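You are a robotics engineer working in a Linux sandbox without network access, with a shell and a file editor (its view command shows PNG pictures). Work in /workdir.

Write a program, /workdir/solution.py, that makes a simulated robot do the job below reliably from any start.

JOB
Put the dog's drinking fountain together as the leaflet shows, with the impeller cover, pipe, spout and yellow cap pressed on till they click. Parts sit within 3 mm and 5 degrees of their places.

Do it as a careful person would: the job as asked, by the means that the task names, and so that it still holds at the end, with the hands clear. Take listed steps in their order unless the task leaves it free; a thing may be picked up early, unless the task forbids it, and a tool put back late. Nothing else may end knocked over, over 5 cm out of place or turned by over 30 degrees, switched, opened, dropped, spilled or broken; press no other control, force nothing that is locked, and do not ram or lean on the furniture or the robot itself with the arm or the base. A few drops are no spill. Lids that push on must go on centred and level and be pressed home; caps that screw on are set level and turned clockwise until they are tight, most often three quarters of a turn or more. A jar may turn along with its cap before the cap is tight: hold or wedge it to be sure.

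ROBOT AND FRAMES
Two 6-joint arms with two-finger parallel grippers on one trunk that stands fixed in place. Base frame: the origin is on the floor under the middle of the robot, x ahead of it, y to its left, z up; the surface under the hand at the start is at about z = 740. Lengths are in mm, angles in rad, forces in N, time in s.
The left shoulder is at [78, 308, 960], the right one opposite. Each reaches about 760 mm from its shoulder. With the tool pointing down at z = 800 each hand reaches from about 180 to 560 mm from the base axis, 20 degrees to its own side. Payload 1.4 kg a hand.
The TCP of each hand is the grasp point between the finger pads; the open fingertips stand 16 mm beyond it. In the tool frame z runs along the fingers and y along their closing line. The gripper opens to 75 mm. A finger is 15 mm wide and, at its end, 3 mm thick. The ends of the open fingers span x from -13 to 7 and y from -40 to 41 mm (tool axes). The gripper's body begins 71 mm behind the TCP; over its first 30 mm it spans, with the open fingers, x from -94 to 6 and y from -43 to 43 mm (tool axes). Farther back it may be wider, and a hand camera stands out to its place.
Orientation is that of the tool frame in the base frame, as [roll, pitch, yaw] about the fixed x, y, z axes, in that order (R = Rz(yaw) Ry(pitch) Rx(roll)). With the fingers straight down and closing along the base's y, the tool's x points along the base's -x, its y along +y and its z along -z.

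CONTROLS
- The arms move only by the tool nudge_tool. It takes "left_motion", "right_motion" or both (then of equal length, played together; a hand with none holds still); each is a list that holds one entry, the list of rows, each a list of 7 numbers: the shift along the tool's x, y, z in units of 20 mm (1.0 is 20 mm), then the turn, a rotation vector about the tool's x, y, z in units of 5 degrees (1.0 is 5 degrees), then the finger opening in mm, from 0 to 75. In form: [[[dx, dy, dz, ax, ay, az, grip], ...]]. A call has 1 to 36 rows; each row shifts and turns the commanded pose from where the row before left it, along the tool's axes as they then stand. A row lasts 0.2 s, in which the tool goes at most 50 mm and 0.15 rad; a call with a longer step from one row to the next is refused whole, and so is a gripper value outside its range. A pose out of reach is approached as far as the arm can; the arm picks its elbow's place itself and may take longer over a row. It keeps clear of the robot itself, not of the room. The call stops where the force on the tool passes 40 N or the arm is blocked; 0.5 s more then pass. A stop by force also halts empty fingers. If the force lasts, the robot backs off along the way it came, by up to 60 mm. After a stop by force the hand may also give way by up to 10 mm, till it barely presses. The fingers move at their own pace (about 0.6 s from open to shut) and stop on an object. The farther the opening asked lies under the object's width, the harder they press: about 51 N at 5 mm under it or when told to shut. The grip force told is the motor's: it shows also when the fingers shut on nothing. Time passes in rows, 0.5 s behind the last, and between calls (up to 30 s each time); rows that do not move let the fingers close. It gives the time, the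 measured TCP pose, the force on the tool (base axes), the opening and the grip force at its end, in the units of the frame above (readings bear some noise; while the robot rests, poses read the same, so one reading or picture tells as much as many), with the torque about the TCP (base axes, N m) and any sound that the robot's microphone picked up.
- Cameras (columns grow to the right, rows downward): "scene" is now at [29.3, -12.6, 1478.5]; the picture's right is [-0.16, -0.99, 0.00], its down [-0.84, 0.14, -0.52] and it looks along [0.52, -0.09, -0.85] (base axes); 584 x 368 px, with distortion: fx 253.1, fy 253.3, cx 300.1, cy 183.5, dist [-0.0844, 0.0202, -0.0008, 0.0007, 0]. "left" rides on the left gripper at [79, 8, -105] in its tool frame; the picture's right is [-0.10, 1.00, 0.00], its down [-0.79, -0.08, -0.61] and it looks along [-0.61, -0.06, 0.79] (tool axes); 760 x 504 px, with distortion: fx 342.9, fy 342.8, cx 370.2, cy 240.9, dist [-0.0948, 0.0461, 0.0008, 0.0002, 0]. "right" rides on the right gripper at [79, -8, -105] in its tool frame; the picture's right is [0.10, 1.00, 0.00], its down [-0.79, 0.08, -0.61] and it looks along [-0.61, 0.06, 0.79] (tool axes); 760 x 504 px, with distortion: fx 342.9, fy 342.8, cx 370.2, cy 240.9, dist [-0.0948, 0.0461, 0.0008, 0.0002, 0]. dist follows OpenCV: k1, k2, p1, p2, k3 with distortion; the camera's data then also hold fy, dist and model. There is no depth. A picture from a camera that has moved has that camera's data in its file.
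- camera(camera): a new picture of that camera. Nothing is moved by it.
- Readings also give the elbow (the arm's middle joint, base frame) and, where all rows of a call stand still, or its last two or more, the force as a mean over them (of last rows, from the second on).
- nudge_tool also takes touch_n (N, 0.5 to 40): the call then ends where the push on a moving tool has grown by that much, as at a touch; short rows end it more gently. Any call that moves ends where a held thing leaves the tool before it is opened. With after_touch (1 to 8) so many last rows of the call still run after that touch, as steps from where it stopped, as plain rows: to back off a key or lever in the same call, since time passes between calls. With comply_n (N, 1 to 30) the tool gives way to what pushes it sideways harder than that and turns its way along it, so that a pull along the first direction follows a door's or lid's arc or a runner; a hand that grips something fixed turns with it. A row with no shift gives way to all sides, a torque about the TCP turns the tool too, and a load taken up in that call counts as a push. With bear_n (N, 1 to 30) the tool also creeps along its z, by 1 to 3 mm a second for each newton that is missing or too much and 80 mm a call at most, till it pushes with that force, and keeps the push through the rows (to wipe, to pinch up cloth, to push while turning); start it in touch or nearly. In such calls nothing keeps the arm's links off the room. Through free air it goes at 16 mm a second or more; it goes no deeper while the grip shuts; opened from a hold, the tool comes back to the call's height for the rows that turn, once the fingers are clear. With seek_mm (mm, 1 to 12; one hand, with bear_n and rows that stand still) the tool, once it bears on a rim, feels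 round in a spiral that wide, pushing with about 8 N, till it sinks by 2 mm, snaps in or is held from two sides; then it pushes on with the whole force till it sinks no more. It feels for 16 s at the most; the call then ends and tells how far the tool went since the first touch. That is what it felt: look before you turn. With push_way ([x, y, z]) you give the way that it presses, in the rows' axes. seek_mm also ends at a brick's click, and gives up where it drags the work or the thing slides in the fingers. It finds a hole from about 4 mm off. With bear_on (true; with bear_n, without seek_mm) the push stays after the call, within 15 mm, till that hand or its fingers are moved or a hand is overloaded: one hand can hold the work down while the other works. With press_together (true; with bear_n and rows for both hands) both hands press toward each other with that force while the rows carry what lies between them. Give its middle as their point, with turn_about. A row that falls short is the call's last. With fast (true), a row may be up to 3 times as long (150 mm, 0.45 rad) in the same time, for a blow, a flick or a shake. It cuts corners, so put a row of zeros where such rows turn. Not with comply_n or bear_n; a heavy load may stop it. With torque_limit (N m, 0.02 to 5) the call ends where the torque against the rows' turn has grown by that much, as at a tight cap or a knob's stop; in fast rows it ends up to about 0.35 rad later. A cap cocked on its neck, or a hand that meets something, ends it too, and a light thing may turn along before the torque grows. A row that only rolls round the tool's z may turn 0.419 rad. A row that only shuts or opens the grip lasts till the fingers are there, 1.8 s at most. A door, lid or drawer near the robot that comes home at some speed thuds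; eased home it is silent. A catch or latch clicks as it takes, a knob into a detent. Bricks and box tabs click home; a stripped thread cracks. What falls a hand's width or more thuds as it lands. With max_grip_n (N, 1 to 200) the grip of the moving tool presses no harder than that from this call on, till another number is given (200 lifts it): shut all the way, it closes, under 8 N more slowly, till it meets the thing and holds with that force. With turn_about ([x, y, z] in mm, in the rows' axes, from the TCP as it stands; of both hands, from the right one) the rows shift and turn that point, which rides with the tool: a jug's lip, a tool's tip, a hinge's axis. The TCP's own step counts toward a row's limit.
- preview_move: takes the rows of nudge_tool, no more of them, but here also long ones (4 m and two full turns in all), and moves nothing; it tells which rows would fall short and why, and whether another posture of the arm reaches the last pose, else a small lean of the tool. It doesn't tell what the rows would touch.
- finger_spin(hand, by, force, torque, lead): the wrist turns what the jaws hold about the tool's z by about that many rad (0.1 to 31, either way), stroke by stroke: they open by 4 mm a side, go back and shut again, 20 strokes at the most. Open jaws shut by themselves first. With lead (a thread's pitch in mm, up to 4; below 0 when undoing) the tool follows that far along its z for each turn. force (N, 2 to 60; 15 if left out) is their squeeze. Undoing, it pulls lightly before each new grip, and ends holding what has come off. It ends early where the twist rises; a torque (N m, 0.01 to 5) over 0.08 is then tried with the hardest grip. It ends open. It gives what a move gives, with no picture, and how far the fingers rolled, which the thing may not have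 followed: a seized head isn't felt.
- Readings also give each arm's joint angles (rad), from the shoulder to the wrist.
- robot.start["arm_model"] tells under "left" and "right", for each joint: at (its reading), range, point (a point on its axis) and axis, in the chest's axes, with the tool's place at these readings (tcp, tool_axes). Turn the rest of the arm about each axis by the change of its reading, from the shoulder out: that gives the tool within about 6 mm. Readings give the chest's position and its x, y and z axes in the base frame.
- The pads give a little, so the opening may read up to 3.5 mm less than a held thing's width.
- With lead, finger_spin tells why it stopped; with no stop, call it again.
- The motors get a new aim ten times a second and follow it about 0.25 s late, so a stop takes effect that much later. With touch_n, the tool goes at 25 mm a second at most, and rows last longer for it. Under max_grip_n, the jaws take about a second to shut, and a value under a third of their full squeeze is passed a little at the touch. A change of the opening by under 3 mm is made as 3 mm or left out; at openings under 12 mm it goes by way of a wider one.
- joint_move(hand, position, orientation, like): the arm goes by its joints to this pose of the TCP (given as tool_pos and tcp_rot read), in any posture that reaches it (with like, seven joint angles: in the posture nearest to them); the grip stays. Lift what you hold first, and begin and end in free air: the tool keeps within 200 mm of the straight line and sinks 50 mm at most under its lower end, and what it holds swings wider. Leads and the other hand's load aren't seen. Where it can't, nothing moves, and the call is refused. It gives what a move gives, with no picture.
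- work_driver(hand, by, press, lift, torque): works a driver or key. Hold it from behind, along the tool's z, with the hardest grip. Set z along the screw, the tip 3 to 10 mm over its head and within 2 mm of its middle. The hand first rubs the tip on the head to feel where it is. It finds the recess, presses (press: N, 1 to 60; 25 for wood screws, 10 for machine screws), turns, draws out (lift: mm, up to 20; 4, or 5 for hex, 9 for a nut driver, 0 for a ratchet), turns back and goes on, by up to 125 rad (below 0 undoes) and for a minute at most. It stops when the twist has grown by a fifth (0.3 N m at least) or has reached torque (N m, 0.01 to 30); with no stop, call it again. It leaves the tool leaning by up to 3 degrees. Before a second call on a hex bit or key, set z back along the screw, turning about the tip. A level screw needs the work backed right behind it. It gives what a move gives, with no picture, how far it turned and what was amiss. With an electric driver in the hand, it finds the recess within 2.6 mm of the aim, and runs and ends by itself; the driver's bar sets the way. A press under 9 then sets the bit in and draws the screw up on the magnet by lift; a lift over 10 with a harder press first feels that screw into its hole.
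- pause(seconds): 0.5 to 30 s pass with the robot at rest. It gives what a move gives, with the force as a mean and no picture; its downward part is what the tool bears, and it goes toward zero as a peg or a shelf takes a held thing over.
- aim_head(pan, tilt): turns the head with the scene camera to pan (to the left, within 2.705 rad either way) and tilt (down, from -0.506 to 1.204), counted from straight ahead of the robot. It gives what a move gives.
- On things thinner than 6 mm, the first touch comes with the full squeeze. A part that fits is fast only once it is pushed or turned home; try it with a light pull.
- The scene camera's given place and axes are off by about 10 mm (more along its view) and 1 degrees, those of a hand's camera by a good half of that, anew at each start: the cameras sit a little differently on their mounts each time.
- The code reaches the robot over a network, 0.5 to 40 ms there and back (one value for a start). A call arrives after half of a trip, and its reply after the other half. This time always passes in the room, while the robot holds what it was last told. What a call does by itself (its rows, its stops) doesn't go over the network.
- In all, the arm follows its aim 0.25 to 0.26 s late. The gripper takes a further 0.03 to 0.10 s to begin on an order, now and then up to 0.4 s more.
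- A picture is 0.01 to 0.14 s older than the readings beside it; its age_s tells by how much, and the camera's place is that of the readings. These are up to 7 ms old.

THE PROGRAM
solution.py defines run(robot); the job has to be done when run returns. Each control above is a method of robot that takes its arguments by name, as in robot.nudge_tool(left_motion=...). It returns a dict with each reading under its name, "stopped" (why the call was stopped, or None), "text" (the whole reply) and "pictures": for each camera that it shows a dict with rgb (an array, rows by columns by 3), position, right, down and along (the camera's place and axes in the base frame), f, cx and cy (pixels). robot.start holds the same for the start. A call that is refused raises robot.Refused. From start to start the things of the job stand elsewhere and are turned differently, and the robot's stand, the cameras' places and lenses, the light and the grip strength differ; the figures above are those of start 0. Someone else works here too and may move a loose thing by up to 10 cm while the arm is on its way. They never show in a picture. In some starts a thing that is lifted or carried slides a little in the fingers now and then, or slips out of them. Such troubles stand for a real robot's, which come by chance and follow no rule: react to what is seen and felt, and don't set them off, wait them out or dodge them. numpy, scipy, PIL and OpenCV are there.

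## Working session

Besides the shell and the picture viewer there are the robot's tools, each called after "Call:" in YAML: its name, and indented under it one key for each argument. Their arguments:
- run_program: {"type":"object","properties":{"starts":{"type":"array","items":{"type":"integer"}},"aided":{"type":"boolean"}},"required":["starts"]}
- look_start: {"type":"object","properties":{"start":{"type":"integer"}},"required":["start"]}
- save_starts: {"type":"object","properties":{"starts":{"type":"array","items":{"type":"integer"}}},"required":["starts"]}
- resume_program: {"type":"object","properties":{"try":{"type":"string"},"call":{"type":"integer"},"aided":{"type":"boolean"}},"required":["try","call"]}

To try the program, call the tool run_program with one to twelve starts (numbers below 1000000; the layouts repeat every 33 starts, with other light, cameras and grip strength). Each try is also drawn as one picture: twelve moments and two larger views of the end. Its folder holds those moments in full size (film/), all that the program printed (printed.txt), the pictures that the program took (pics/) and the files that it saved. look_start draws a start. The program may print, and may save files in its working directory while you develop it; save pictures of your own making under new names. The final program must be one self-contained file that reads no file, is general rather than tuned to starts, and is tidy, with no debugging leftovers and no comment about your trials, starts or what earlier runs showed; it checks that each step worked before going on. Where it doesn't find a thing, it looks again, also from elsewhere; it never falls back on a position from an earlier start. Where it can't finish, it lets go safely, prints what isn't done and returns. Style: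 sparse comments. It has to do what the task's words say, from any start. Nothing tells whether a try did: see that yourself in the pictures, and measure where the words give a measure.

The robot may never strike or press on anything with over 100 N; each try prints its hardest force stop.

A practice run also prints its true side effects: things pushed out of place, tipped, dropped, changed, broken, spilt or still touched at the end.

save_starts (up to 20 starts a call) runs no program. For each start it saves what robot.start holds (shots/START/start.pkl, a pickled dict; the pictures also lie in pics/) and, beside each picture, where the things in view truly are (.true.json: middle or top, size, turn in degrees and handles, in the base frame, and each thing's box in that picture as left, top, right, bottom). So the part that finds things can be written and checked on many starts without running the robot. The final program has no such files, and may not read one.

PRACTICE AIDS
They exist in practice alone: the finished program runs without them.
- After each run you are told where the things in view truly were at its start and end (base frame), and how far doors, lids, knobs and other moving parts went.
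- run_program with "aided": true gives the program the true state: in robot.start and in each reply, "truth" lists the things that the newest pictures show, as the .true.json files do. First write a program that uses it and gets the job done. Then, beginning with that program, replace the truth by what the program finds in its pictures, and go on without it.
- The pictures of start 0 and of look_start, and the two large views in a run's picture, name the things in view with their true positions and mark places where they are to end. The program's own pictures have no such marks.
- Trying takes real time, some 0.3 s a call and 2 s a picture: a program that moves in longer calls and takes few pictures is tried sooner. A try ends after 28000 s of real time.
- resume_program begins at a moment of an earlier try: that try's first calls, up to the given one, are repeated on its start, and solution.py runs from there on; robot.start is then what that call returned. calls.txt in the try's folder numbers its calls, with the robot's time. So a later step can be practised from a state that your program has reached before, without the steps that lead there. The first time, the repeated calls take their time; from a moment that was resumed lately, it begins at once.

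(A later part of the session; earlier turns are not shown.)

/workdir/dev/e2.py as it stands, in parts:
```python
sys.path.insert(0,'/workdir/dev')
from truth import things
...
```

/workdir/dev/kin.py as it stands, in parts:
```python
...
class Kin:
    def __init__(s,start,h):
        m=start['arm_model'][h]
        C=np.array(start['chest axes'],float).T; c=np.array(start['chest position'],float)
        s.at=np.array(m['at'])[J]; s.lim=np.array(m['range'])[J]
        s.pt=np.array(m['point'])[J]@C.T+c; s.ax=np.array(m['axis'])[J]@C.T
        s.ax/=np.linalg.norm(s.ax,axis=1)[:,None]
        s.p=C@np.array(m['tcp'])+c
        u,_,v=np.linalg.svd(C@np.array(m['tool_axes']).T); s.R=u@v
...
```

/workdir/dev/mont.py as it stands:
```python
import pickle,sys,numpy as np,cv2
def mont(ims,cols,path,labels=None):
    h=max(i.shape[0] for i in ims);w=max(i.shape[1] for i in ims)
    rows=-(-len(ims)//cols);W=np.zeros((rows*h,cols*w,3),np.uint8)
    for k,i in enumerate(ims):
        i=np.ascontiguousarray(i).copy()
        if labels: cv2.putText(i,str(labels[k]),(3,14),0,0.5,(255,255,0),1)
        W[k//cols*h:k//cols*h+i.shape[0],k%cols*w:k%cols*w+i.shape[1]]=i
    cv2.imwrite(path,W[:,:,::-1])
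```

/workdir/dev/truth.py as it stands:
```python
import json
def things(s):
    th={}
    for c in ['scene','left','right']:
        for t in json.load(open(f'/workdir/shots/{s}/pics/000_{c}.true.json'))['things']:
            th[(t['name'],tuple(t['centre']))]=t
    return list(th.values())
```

View /workdir/out/a.png

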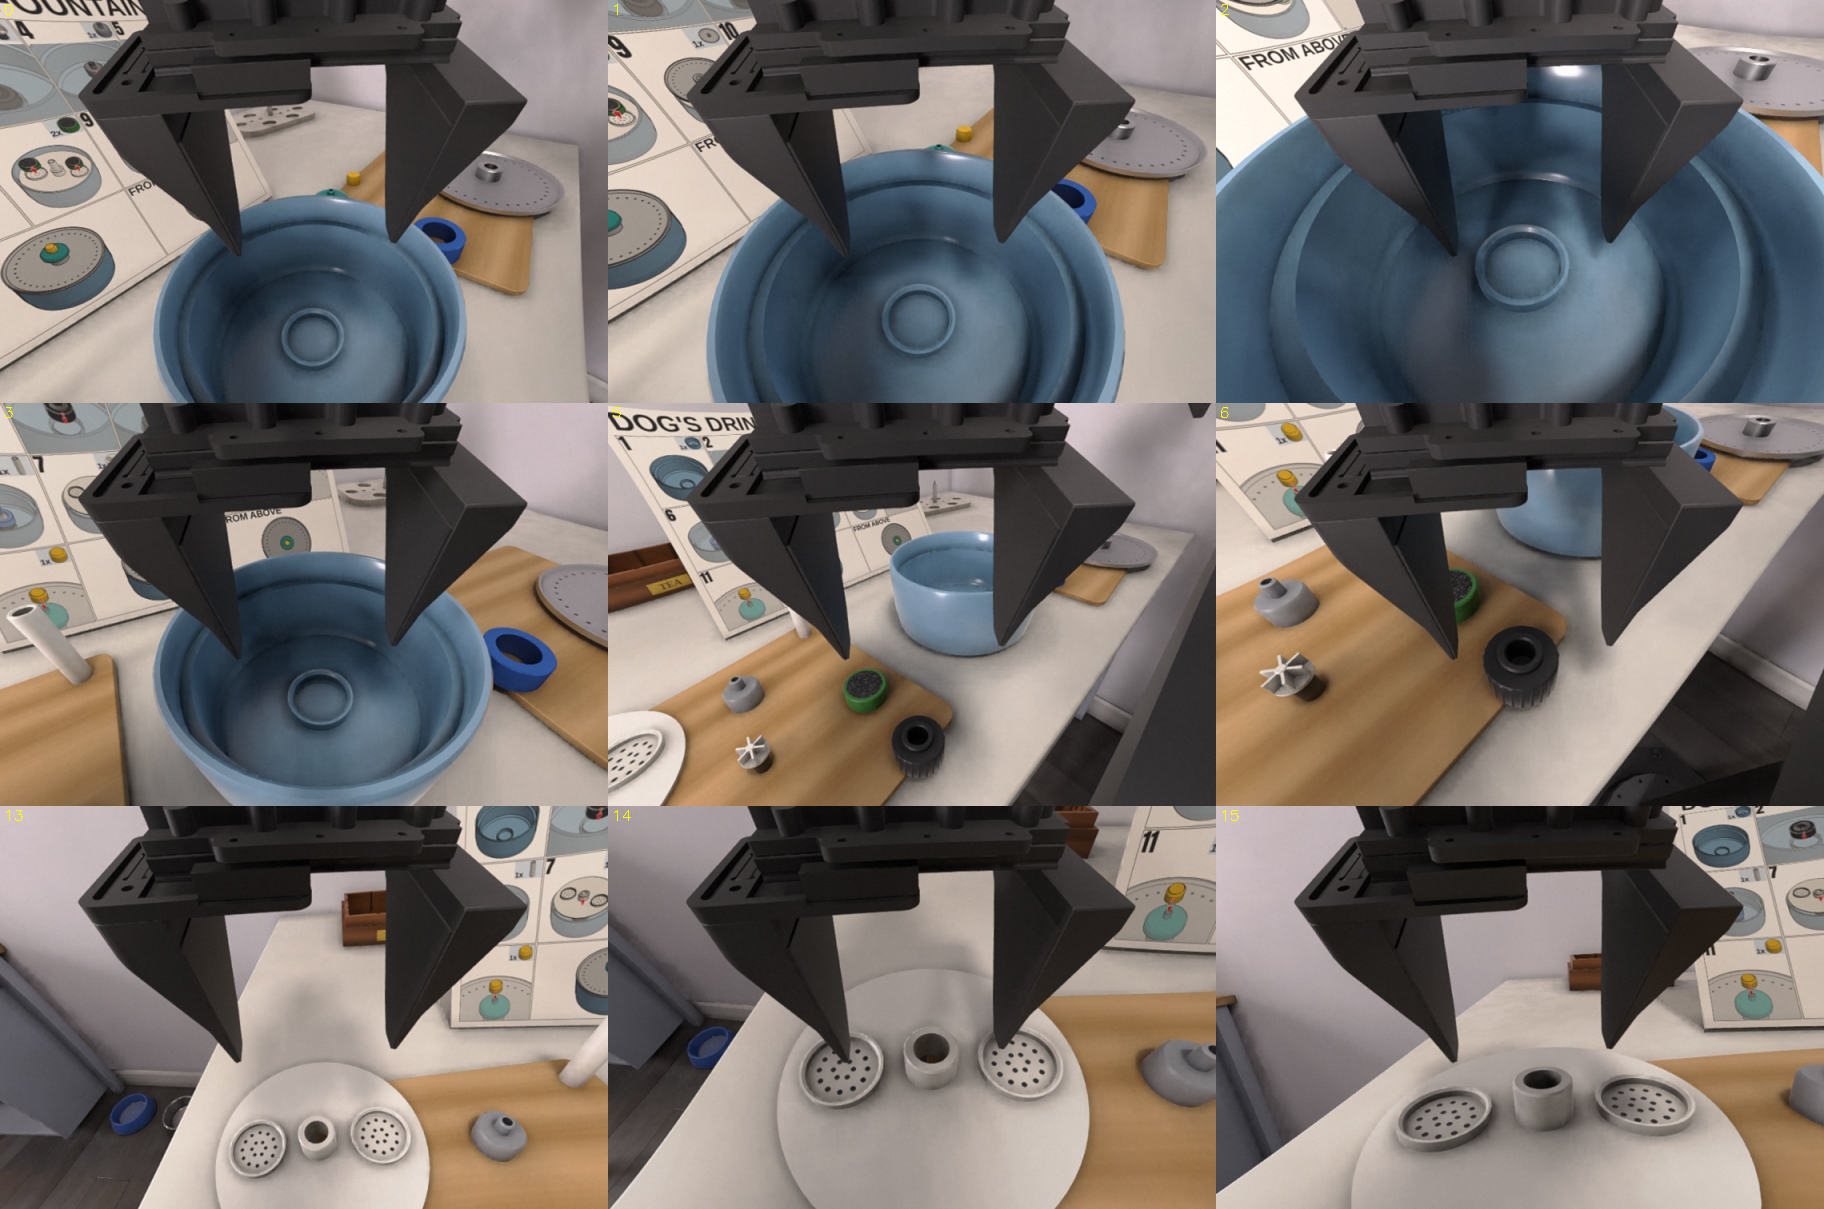

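```bash
cd /workdir; python3 - <<'E'
import sys;sys.path.insert(0,'dev')
from mont import *
L=pickle.load(open('runs/007_start17/log.pkl','rb'))['log']
def crop(i,c=(380,340),s=90,f=2.5):
    im=L[i]['pic']['rgb'][::-1,::-1]
    return cv2.resize(im[max(0,c[1]-s):c[1]+s,c[0]-s:c[0]+s],None,fx=f,fy=f,interpolation=cv2.INTER_CUBIC)
idx=[6,7,10,11,18,19,30,31,38,39,42,43,46,47,50,51]
mont([crop(i,(385,345) if i%2==0 else (385,365)) for i in idx],4,'out/a.png',idx)
E
```

```text
(no output)
```

View /workdir/out/a.png

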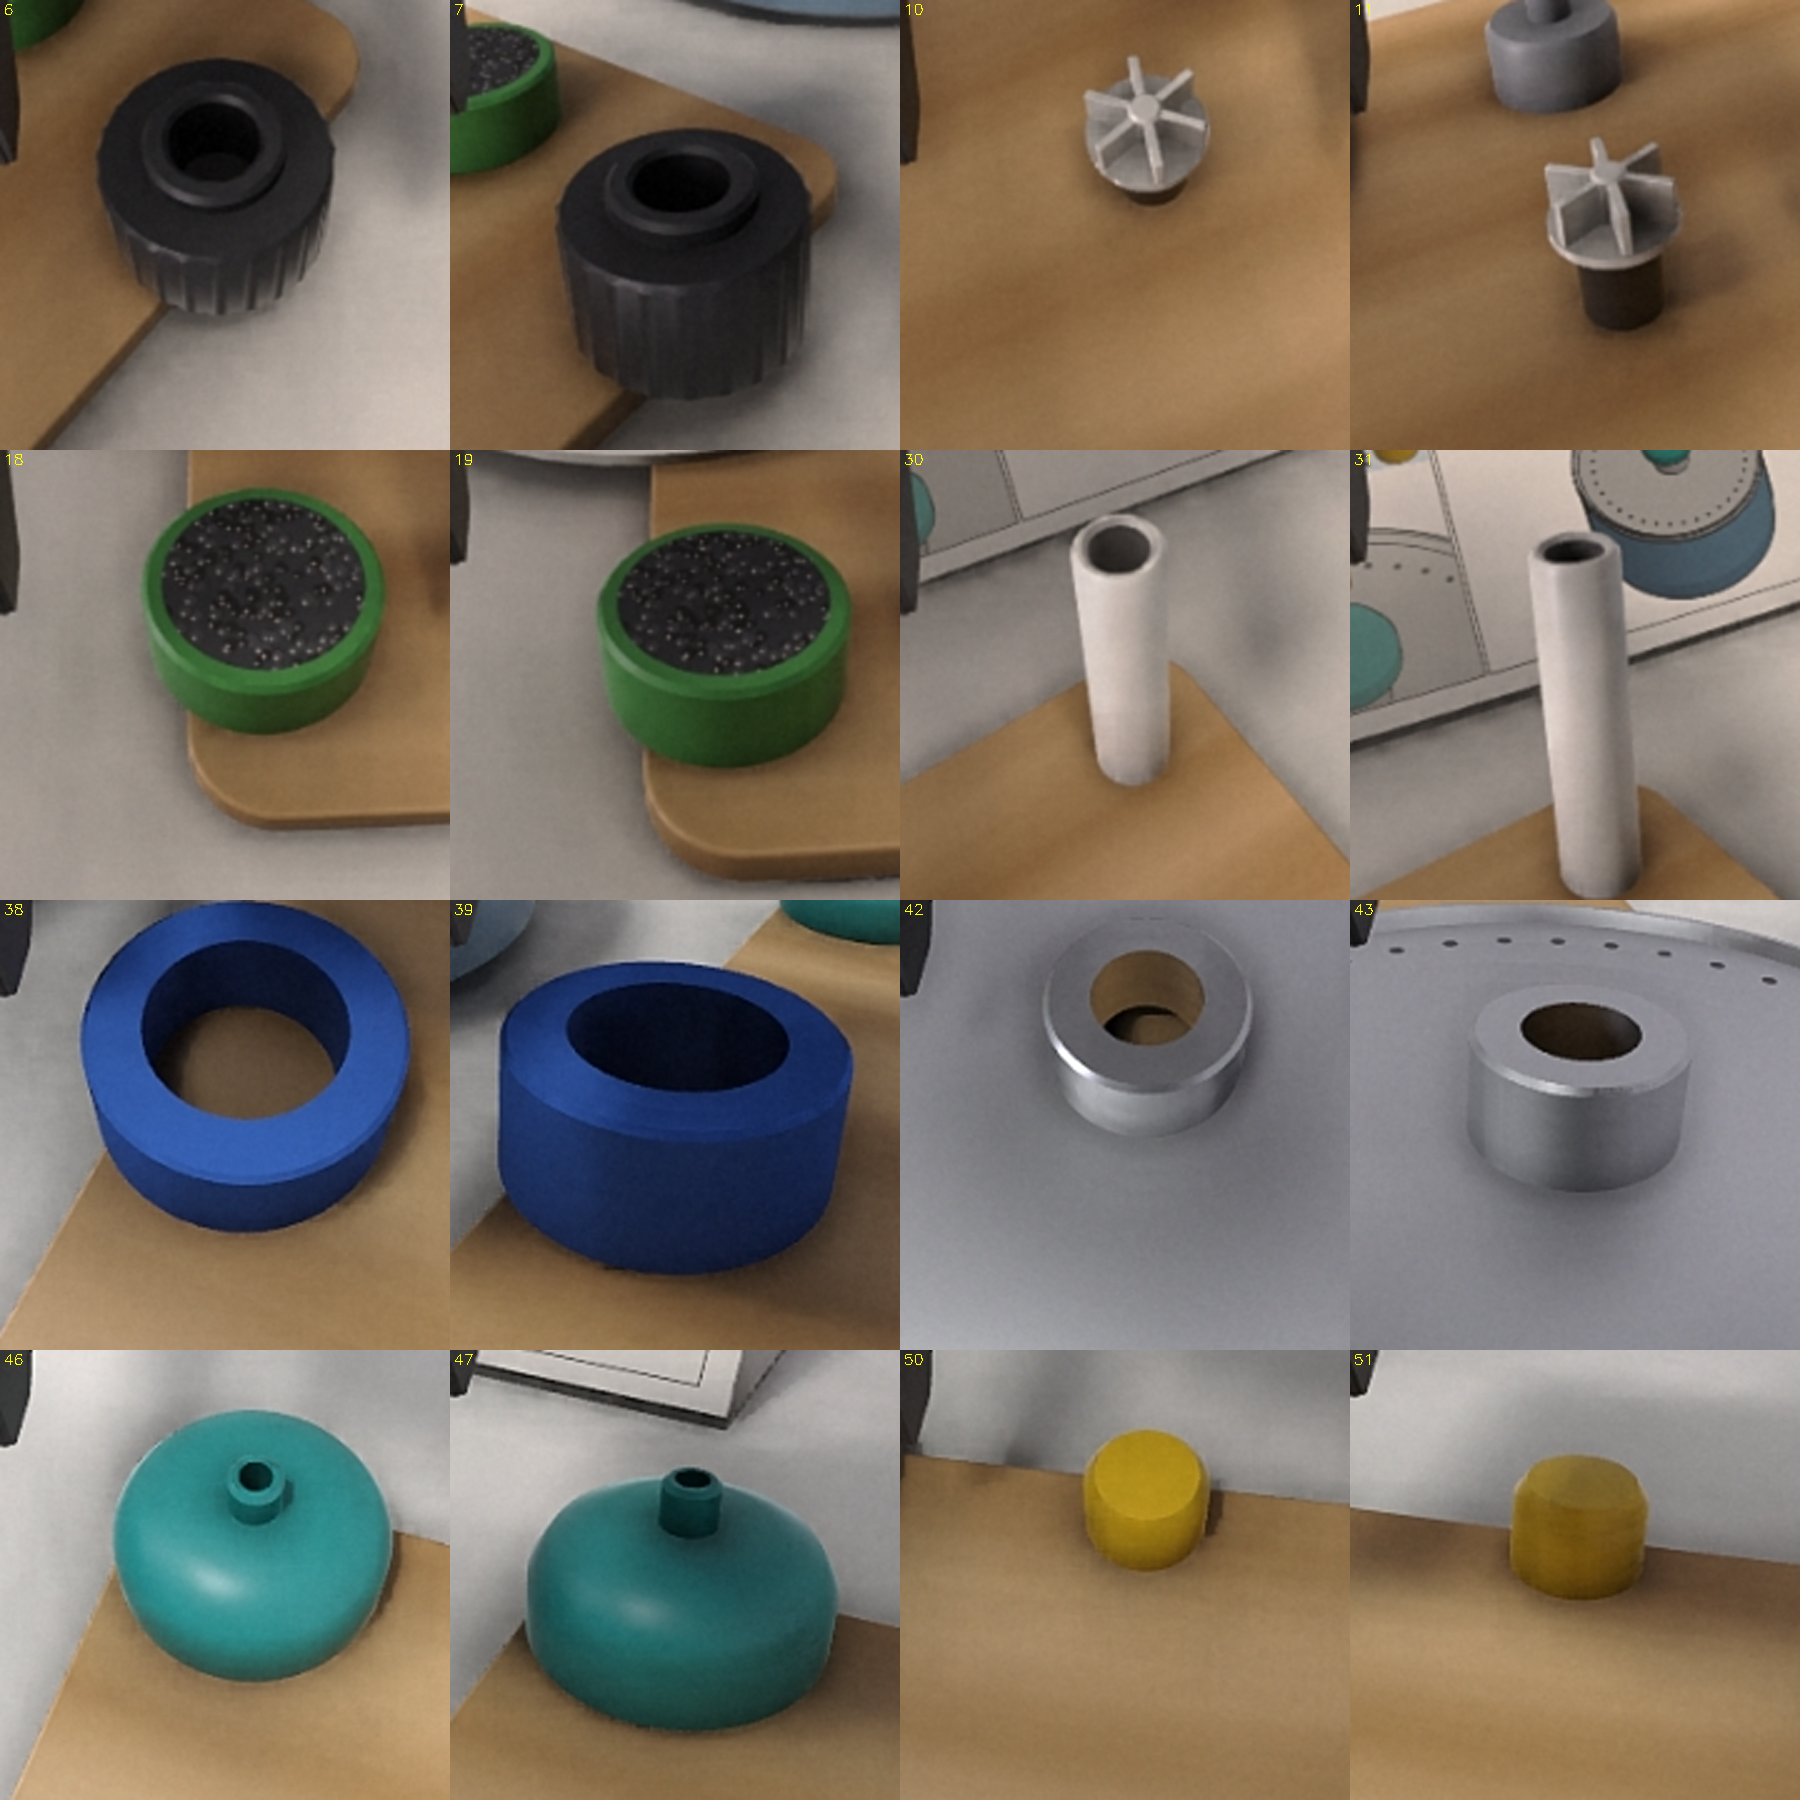

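```bash
cd /workdir; cat > dev/vis.py <<'E'
import numpy as np, cv2
from scipy.spatial.transform import Rotation as Rot
def rod(v): return cv2.Rodrigues(np.asarray(v,float))[0]
def rotvec(R): return Rot.from_matrix(R).as_rotvec()
def unit(v): return v/np.linalg.norm(v,axis=-1,keepdims=True)
def frame(R,p):
    T=np.eye(4);T[:3,:3]=R;T[:3,3]=p;return T
def inv(T): return frame(T[:3,:3].T,-T[:3,:3].T@T[:3,3])
def app(T,X): return X@T[:3,:3].T+T[:3,3]
def ortho(R):
    u,_,v=np.linalg.svd(R);return u@v

class Lathe:
    """profile rows: r, z, weight of the crease there, weight of the outline; runs bottom -> outside -> top"""
    def __init__(s,prof,at=(0,0,0)):
        s.P=np.array(prof,float);s.at=np.array(at,float);s.prep()
    def prep(s):
        s.a=s.P[:,:2];s.b=np.roll(s.a,-1,0);d=s.b-s.a
        s.len=np.linalg.norm(d,axis=1);s.n=np.c_[d[:,1],-d[:,0]]/s.len[:,None]
        dp=np.roll(d,1,0);s.convex=dp[:,0]*d[:,1]-dp[:,1]*d[:,0]>0
    def contour(s,c,ds):
        c=c-s.at;rho=np.hypot(c[0],c[1])+1e-9;p0=np.arctan2(c[1],c[0])
        out=[]
        lim=s.n[:,0]*s.a[:,0]-s.n[:,1]*(c[2]-s.a[:,1])
        for i,(r,z,wc,ws) in enumerate(s.P):
            if r>0:
                ph=np.linspace(-np.pi,np.pi,int(np.clip(2*np.pi*r/ds,12,160)),endpoint=False)
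                f1=s.n[i-1,0]*rho*np.cos(ph)>lim[i-1];f2=s.n[i,0]*rho*np.cos(ph)>lim[i]
                sil=(f1!=f2)&s.convex[i]
                w=np.where(sil,ws,np.where(f1&f2,wc,0));k=w>0;ph=ph[k]+p0;o=np.ones(len(ph))
                out.append(np.c_[r*np.cos(ph),r*np.sin(ph),z*o,-np.sin(ph),np.cos(ph),0*o,w[k],i*o,0*o,sil[k]])
            ws=min(ws,s.P[(i+1)%len(s.P),3])
            if s.n[i,0]>1e-3 and ws>0 and abs(lim[i])<s.n[i,0]*rho:
                m=int(s.len[i]/ds+0.5)
                if m:
                    f=(np.arange(m)+.5)/m;q=s.a[i]+f[:,None]*(s.b[i]-s.a[i]);o=np.ones(m)
                    for sg in(-1,1):
                        ph=p0+sg*np.arccos(lim[i]/(s.n[i,0]*rho));cs,sn=np.cos(ph),np.sin(ph)
                        out.append(np.c_[q[:,0]*cs,q[:,0]*sn,q[:,1],-s.n[i,1]*cs*o,-s.n[i,1]*sn*o,s.n[i,0]*o,ws*o,i*o,f,o])
        out=np.vstack(out);out[:,:3]+=s.at
        return out
    def hit(s,c,X):
        """smallest ray parameter from c to X at which the solid is met"""
        c=c-s.at;D=X-s.at-c
        A=(D[:,0]**2+D[:,1]**2)[:,None];B=(D[:,0]*c[0]+D[:,1]*c[1])[:,None];C=c[0]**2+c[1]**2;dz=D[:,2:3]
        nr,nz=s.n.T;k=nr*s.a[:,0]+nz*(s.a[:,1]-c[2])
        a=nr**2*A-(nz*dz)**2;b=nr**2*B+k*nz*dz;cc=nr**2*C-k**2
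        disc=b*b-a*cc;flat=abs(nr)<1e-6
        disc=np.where(flat,0,disc)
        best=np.full(len(X),np.inf)
        with np.errstate(all='ignore'):
            sq=np.sqrt(disc)
            for t in((-b+sq)/a,(-b-sq)/a):
                r=np.sqrt(A*t*t+2*B*t+C)-s.a[:,0];z=c[2]+t*dz-s.a[:,1]
                u=-nz*r+nr*z
                ok=(t>0)&(u>=0)&(u<=s.len)&(abs(nr*r+nz*z)<1e-3)&(flat|(disc>1e-7*b*b))
                best=np.minimum(best,np.where(ok,t,np.inf).min(1))
        return best

class Body:
    def __init__(s,name,shape,T): s.name=name;s.shape=shape;s.T=T

class View:
    def __init__(s,pic):
        s.rgb=pic['rgb'];s.im=cv2.GaussianBlur(s.rgb.astype(np.float32),(0,0),0.6)
        s.f=np.array([pic['f'],pic['fy']]);s.c=np.array([pic['cx'],pic['cy']]);s.k=pic['dist']
        s.T0=frame(ortho(np.c_[pic['right'],pic['down'],pic['along']]),pic['position']);s.T=s.T0.copy()
        s.mask=np.zeros(s.rgb.shape[:2],np.uint8)
    def pix(s,Y):
        z=np.maximum(Y[...,2],1);x=Y[...,0]/z;y=Y[...,1]/z;r=np.minimum(x*x+y*y,3);k1,k2,p1,p2,_=s.k;g=1+k1*r+k2*r*r
        return np.stack([x*g+2*p1*x*y+p2*(r+2*x*x),y*g+p1*(r+2*y*y)+2*p2*x*y],-1)*s.f+s.c
    def proj(s,X): return s.pix(app(inv(s.T),X))
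    def rays(s,u):
        K=np.array([[s.f[0],0,s.c[0]],[0,s.f[1],s.c[1]],[0,0,1]])
        x=cv2.undistortPointsIter(np.array(u,float).reshape(-1,1,2),K,np.array(s.k),None,None,(3,20,1e-6))[:,0]
        return np.c_[x,np.ones(len(x))]
    def free(s,u,m=2):
        h,w=s.mask.shape;ok=(u[...,0]>m)&(u[...,0]<w-1-m)&(u[...,1]>m)&(u[...,1]<h-1-m)
        i=np.clip(np.rint(u).astype(int),0,[w-1,h-1])
        return ok&(s.mask[i[...,1],i[...,0]]==0)
    def contour(s,body,others,px=4):
        c=app(inv(body.T),s.T[:3,3]);ds=px*np.linalg.norm(c)/s.f[0]
        E=np.vstack([np.c_[e,np.full(len(e),j)] for j,l in enumerate(body.shape) for e in [l.contour(c,ds)]])
        X=app(body.T,E[:,:3]);ok=s.free(s.proj(X))
        E=E[ok];X=X[ok];d=np.linalg.norm(X-s.T[:3,3],axis=1);ok=np.ones(len(X),bool)
        for b in {body,*others}:
            Ti=inv(b.T);cb=app(Ti,s.T[:3,3]);Xb=app(Ti,X)
            for l in b.shape: ok&=(1-l.hit(cb,Xb))*d<0.3
        E=E[ok];X=X[ok]
        u=s.proj(X);t=s.proj(X+0.01*E[:,3:6]@body.T[:3,:3].T)-u;t=t/(np.linalg.norm(t,axis=1)[:,None]+1e-12)
        return E,u,np.c_[t[:,1],-t[:,0]]
    def edges(s,u,n,reach):
        """offsets along n and strengths of the gradient's peaks"""
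        st=0.5;o=np.arange(-reach-1,reach+1.01,st);t=np.c_[-n[:,1],n[:,0]]
        pr=0
        for a in(-1.2,0,1.2):
            m=(u[:,None]+o[:,None]*n[:,None]+a*t[:,None]).astype(np.float32)
            pr=pr+cv2.remap(s.im,m,None,cv2.INTER_CUBIC,borderMode=cv2.BORDER_REPLICATE)/3
        g=np.linalg.norm(pr[:,2:]-pr[:,:-2],axis=2)/(2*st)
        l,c,r=g[:,:-2],g[:,1:-1],g[:,2:]
        off=o[2:-2]+st*0.5*(l-r)/np.minimum(l-2*c+r,-1e-6)
        w=np.where((c>l)&(c>=r),c,0)
        k=np.argsort(-w,axis=1)[:,:5]
        return np.clip(np.take_along_axis(off,k,1),-reach,reach),np.take_along_axis(w,k,1)
    def grad(s,X,n):
        """d(n.pixel)/dX in the world"""
        return np.stack([((s.proj(X+0.01*e)-s.proj(X))*n).sum(1)/0.01 for e in np.eye(3)],1)

def assign(d,g,sig,g0=4.):
    st=g*g/(g*g+g0*g0)*(0.3+0.7*g/(g.max(1,keepdims=True)+1e-6))
    p=st*np.exp(-0.5*(d/sig)**2);tot=p.sum(1)
    return (p*d).sum(1)/(tot+1e-9),tot/(tot+0.15)
def draw(v,bodies,f=1,box=None,col=(255,0,0)):
    im=v.rgb
    x0,y0,x1,y1=box or(0,0,im.shape[1],im.shape[0])
    M=np.array([[f,0,(0.5-x0)*f-0.5],[0,f,(0.5-y0)*f-0.5]])
    im=cv2.warpAffine(im,M,(int((x1-x0)*f),int((y1-y0)*f)),flags=cv2.INTER_CUBIC)
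    for b in bodies:
        E,u,n=v.contour(b,bodies,4)
        for p in u@M[:,:2].T+M[:,2]: cv2.circle(im,(int(p[0]*16),int(p[1]*16)),14,col,-1,cv2.LINE_AA,4)
    return np.ascontiguousarray(im[::-1,::-1])
E
cat > dev/shapes0.py <<'E'
from vis import *
def shapes():
    seat=[(22.5,3,0,0),(25.5,3,.5,1),(25.5,8,1,1),(22.5,8,1,1)]
    return {
'fountain basin':[Lathe([(0,0,0,0),(86,0,0,1),(90,6,0,1),(96,70,0,1),(96,92,1,1),(91.5,92,1,1),(90.5,62,1,1),(82,62,1,1),(80,10,0,0),(76,4,0,0),(25.5,4,1,1),(25.5,9,1,1),(22.5,9,1,1),(22,4,1,1),(0,4,0,0)])],
'pump motor':[Lathe([(0,0,0,0),(20.7,0,1,1),(20.7,24,1,1),(13,24,1,1),(13,28,1,1),(8,28,1,1),(8,10,0,0),(0,10,0,0)])],
'pump impeller':[Lathe([(0,0,0,0),(7,0,1,1),(7,17,0,1),(11,17,1,1),(11,18.5,0,1),(10.5,18.6,0,0),(10.5,27,0,0),(0,27,0,0)])],
'impeller cover':[Lathe([(13,0,0,0),(17,0,1,1),(17,18,1,1),(15.5,19.5,0,1),(5,19.5,1,1),(5,31,1,1),(3,31,1,1),(3,17,0,0),(13,17,0,0)])],
'foam ring':[Lathe([(18,0,1,1),(28,0,1,1),(28,23,1,1),(27,24,0,1),(18,24,1,1)])],
'riser pipe':[Lathe([(6,0,1,1),(8.75,0,1,1),(8.75,77,1,1),(6,77,1,1)])],
'filter plate':[Lathe([(10,0,1,1),(89,0,1,1),(89,3,1,1),(15,3,1,1),(15,24,1,1),(10,24,1,1)]),Lathe(seat,(52,0,0)),Lathe(seat,(-52,0,0))],
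'carbon filter':[Lathe([(0,0,0,0),(21,0,1,1),(21,17,1,1),(20,18,0,1),(18,18,1,1),(0,18,0,0)])],
'drinking dish':[Lathe([(10,0,1,1),(90,0,0,0),(97,5,0,1),(97,9,1,1),(93,9,0,0),(90,6,0,0),(17,6,1,1),(17,25,1,1),(16,26,0,1),(10,26,1,1)])],
'dome spout':[Lathe([(0,0,0,0),(26,0,1,1),(26,8,0,1),(24.5,11.5,0,1),(21,15,0,1),(14,18,0,1),(4.5,19.5,1,1),(4.5,28,1,1),(2.5,28,1,1),(2.5,19,0,0),(0,19,0,0)])],
'spout cap':[Lathe([(0,0,0,0),(11,0,1,1),(11,12,0,1),(9,16,1,1),(0,16,0,0)])],
}
E
cat > dev/t2.py <<'E'
import sys;sys.path.insert(0,'dev')
from shapes0 import *
from mont import *
from truth import things
L=pickle.load(open('runs/007_start17/log.pkl','rb'))['log']
S=shapes();B=[]
for t in things(17):
    if t['name'] in S:
        c=t['centre']
        if t['name']=='impeller cover':c=[381,216]
        B.append(Body(t['name'],S[t['name']],frame(rod([0,0,np.radians(t['yaw'])]),[c[0],c[1],t['foot_top_z'][0]])))
idx=[0,3,5,13,32,37]
mont([draw(View(L[i]['pic']),B,0.8) for i in idx],3,'out/a.png',idx)
E
python3 dev/t2.py
```

```text
(no output)
```

View /workdir/out/a.png

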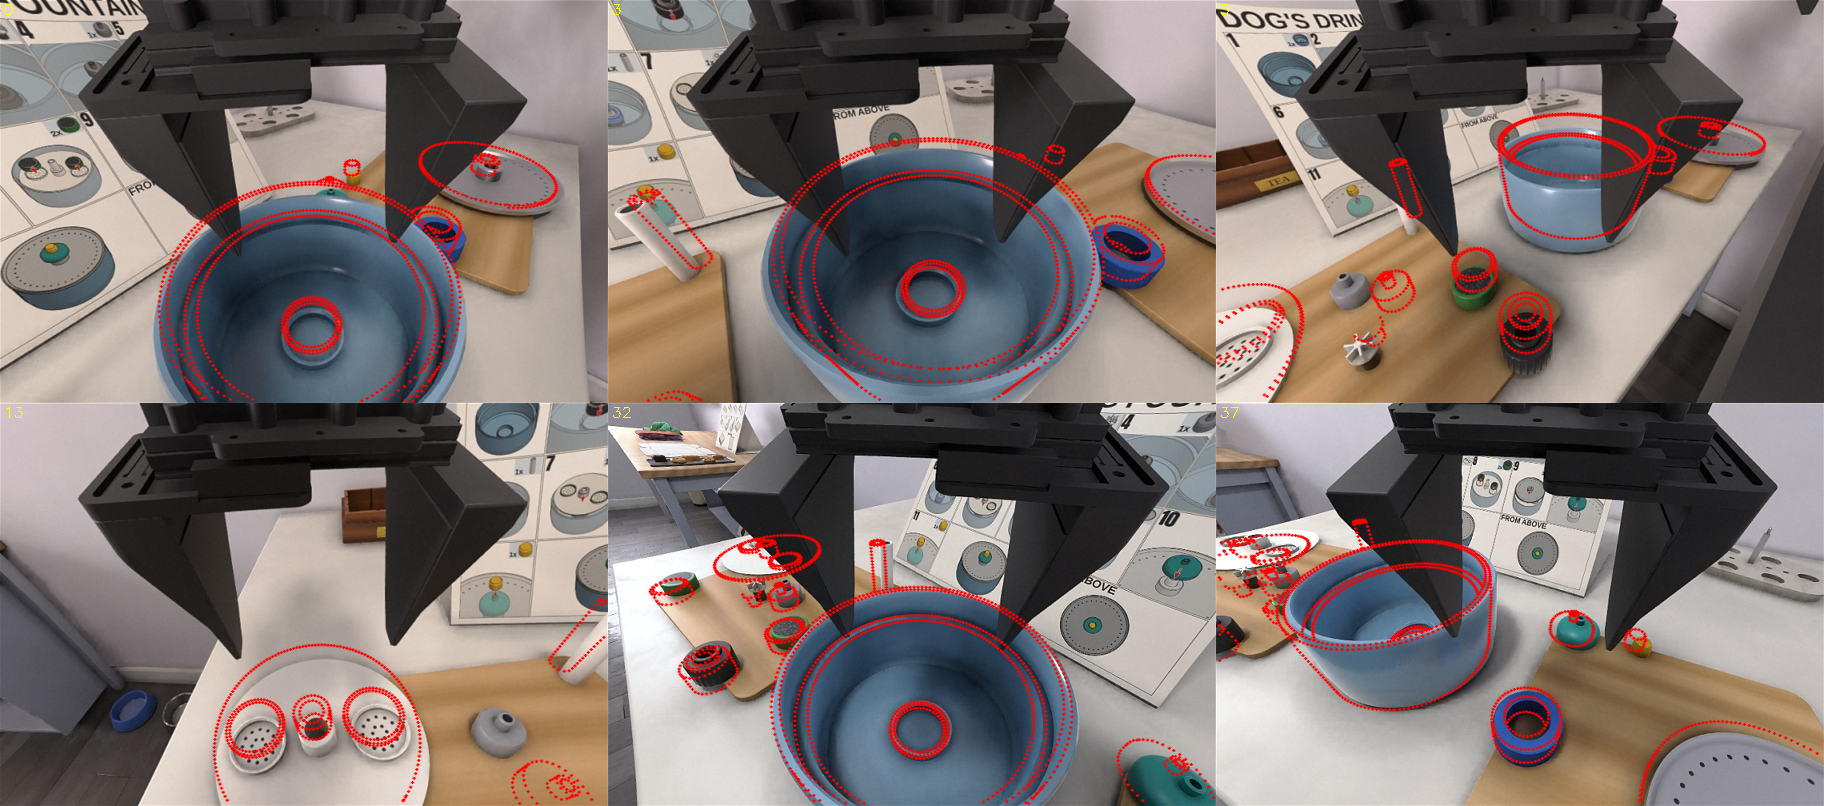

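```bash
cd /workdir; cat > dev/ba.py <<'E'
import sys;sys.path.insert(0,'/workdir/dev')
from shapes0 import *
from mont import *
from truth import things
np.set_printoptions(suppress=True,precision=2,linewidth=200)
def gmask(L,h):
    g=np.array([l['pic']['rgb'].max(2) for l in L if l['cam']==h])
    m=(np.percentile(g,85,axis=0)<125).astype(np.uint8)
    m=cv2.morphologyEx(m,cv2.MORPH_OPEN,np.ones((3,3)));m=cv2.morphologyEx(m,cv2.MORPH_CLOSE,np.ones((9,9)))
    n,lab=cv2.connectedComponents(m);m=(lab==lab[-5,380]).astype(np.uint8)
    return cv2.dilate(m,np.ones((9,9)))
def coarse(v,B):
    C=[v.contour(b,B,5) for b in B];u=np.vstack([c[1] for c in C]);n=np.vstack([c[2] for c in C])
    im=cv2.GaussianBlur(v.im,(0,0),1.5);gx=cv2.Sobel(im,-1,1,0)/8;gy=cv2.Sobel(im,-1,0,1)/8
    Y=v.rays(u);best=(-1,0)
    def sc(w):
        q=v.pix(Y@rod(w));ok=v.free(q);i=np.clip(np.rint(q).astype(int),0,[759,503])
        g=np.linalg.norm(gx[i[:,1],i[:,0]]*n[:,:1]+gy[i[:,1],i[:,0]]*n[:,1:],axis=1)
        return (ok*g/(g+4)).sum()
    for a in np.arange(-5,5.1,.4):
        for b in np.arange(-4,4.1,.4):
            for c in(-2,0,2):
                w=np.radians([a,b,c]);s=sc(w)
                if s>best[0]:best=(s,w)
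    v.T[:3,:3]=v.T[:3,:3]@rod(best[1])
def camfit(v,B,sigs=(6,4,3,2,1.5,1,1)):
    for sig in sigs:
        O=[]
        for b in B:
            E,u,n=v.contour(b,B)
            if len(E):O.append((app(b.T,E[:,:3]),u,n,E[:,6],*v.edges(u,n,int(2.5*sig+1))))
        X,u,n,w0,off,g=[np.concatenate(x) for x in zip(*O)]
        for it in range(4):
            d,w=assign(off-((v.proj(X)-u)*n).sum(1)[:,None],g,sig);w=w*w0
            G=-v.grad(X,n);Jm=np.c_[G,np.cross(X-v.T[:3,3],G)]
            H=Jm.T@(Jm*w[:,None])+np.diag([.5]*3+[100]*3)*sig
            x=np.linalg.solve(H,Jm.T@(w*d));v.T=frame(rod(x[3:])@v.T[:3,:3],v.T[:3,3]+x[:3])
    return w.mean()
if __name__=='__main__':
    L=pickle.load(open('runs/007_start17/log.pkl','rb'))['log'][:-1]
    S=shapes();B=[]
    for t in things(17):
        if t['name'] in S:
            c=t['centre']
            if t['name']=='impeller cover':c=[381,216]
            B.append(Body(t['name'],S[t['name']],frame(rod([0,0,np.radians(t['yaw'])]),[c[0],c[1],t['foot_top_z'][0]])))
    M={h:gmask(L,h) for h in('left','right')};out=[]
    for i,l in enumerate(L):
        v=View(l['pic']);v.mask=M[l['cam']]
        Bv=[b for b in B if not(b.name=='impeller cover' and i<12)]
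        coarse(v,Bv);q=camfit(v,Bv);D=inv(v.T0)@v.T
        print(i,l['cam'],round(q,2),D[:3,3],np.degrees(rotvec(D[:3,:3])))
        out.append(v.T)
    pickle.dump(out,open('out/poses17.pkl','wb'))
E
time python3 dev/ba.py
```

```text
0 left 0.68 [-6.34 -5.44  2.26] [-3.11  1.44  0.18]
1 left 0.67 [-4.16 -6.68  3.54] [-3.2   1.05  0.19]
2 left 0.63 [-4.57 -2.91  2.13] [-1.18  0.98  0.3 ]
3 left 0.71 [-5.01 -1.37  4.06] [-2.49  0.07  0.74]
4 left 0.65 [-3.62  1.23  3.49] [-1.3   1.39  0.92]
5 left 0.76 [-4.4   1.76  5.46] [-2.83  0.66  1.46]
6 left 0.74 [-2.24  1.59  4.89] [-2.43  0.33  0.73]
7 left 0.76 [-3.07  2.22  4.03] [-2.87  0.67  1.26]
8 left 0.75 [ 3.24 -4.58  6.5 ] [-3.61 -1.69 -0.03]
9 left 0.76 [-0.67 -0.29  3.99] [-2.96  0.28  0.74]
10 left 0.7 [ 1.79 -2.95  2.02] [-3.14 -0.6   1.36]
11 left 0.76 [1.23 1.53 1.93] [-3.09  0.42  0.44]
12 left 0.7 [6.32 4.48 5.22] [-0.94 -2.16 -0.17]
13 left 0.77 [1.99 1.54 3.72] [-2.61  0.18  0.55]
14 left 0.78 [ 0.94 -1.38  4.73] [-2.65  1.55 -0.85]
15 left 0.71 [5.53 4.03 0.1 ] [-2.64 -0.6   1.05]
16 left 0.79 [8.16 1.17 7.86] [-2.44 -2.35  1.79]
17 left 0.77 [4.45 0.7  2.83] [-3.16  0.02  0.57]
18 left 0.76 [ 4.89 -0.81  3.39] [-2.89  0.14  0.4 ]
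19 left 0.75 [4.14 1.97 1.57] [-2.86  0.17  0.56]
20 left 0.78 [8.53 0.44 8.58] [-2.95 -2.    0.24]
21 left 0.7 [-2.2   1.19  4.57] [-2.65  0.68  0.84]
22 left 0.62 [ 0.07 -1.67  5.53] [-3.4   0.32  0.06]
23 left 0.69 [-0.74  4.89  2.57] [-2.34  0.54  0.79]
24 left 0.76 [ 3.52 -2.37  7.25] [-3.02 -1.23  0.07]
25 left 0.72 [1.31 3.25 4.72] [-2.37 -0.    0.86]
26 left 0.6 [ 1.8  -1.31  0.9 ] [-2.39 -1.38  2.03]
27 left 0.64 [-0.27  2.2   2.12] [-3.14  0.41  0.68]
28 left 0.7 [-5.4   5.18  5.14] [-0.63  1.42  1.3 ]
29 left 0.72 [0.14 1.16 4.17] [-2.73  0.52  0.62]
30 left 0.73 [-0.34 -0.41  4.82] [-2.83  0.59  0.68]
31 left 0.73 [-1.3   2.08  2.78] [-2.72  0.41  0.83]
32 right 0.73 [-0.56 -1.61  5.31] [-0.15  1.32 -1.67]
33 right 0.71 [ 1.92 -1.5   4.06] [-0.44  0.96 -2.23]
34 right 0.63 [-1.83  0.26  0.59] [ 1.54  1.52 -0.88]
35 right 0.71 [-0.78 -2.36  5.61] [-0.26  0.87 -2.01]
36 right 0.74 [ 1.48 -2.61  3.42] [-0.63  1.46 -2.27]
37 right 0.79 [ 0.23 -1.67  3.34] [-0.76  1.15 -2.09]
38 right 0.79 [2.9  0.14 4.5 ] [-0.26  0.48 -2.59]
39 right 0.8 [-0.26  0.02  2.28] [-0.71  1.35 -2.28]
40 right 0.8 [0.06 1.46 6.37] [-0.41  0.11 -2.33]
41 right 0.82 [-4.75 -2.21  5.29] [-0.45  1.99 -1.48]
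42 right 0.78 [-2.36 -3.27  5.8 ] [-0.95  1.89 -1.9 ]
43 right 0.74 [-3.6   1.43  4.46] [ 0.4   2.22 -1.48]
44 right 0.8 [-1.68 -0.26  7.77] [-0.61  1.02 -1.81]
45 right 0.72 [-2.26  0.86  5.29] [-0.11  1.59 -1.92]
46 right 0.8 [1.6  4.98 7.23] [ 1.63  0.51 -2.88]
47 right 0.73 [-0.14 -0.26  1.33] [-0.89  1.16 -2.23]
48 right 0.77 [2.22 1.82 4.97] [ 0.19 -0.12 -2.89]
49 right 0.8 [3.05 8.6  6.96] [ 1.81  1.02 -3.15]
50 right 0.83 [4.95 7.26 4.11] [ 2.19 -0.64 -3.15]
51 right 0.8 [ 4.63  6.43 -0.17] [ 1.71 -0.76 -3.69]
52 right 0.74 [-0.93  0.06  5.16] [-0.5   0.8  -2.47]
real	0m25.688s
user	0m25.719s
sys	0m0.140s
```

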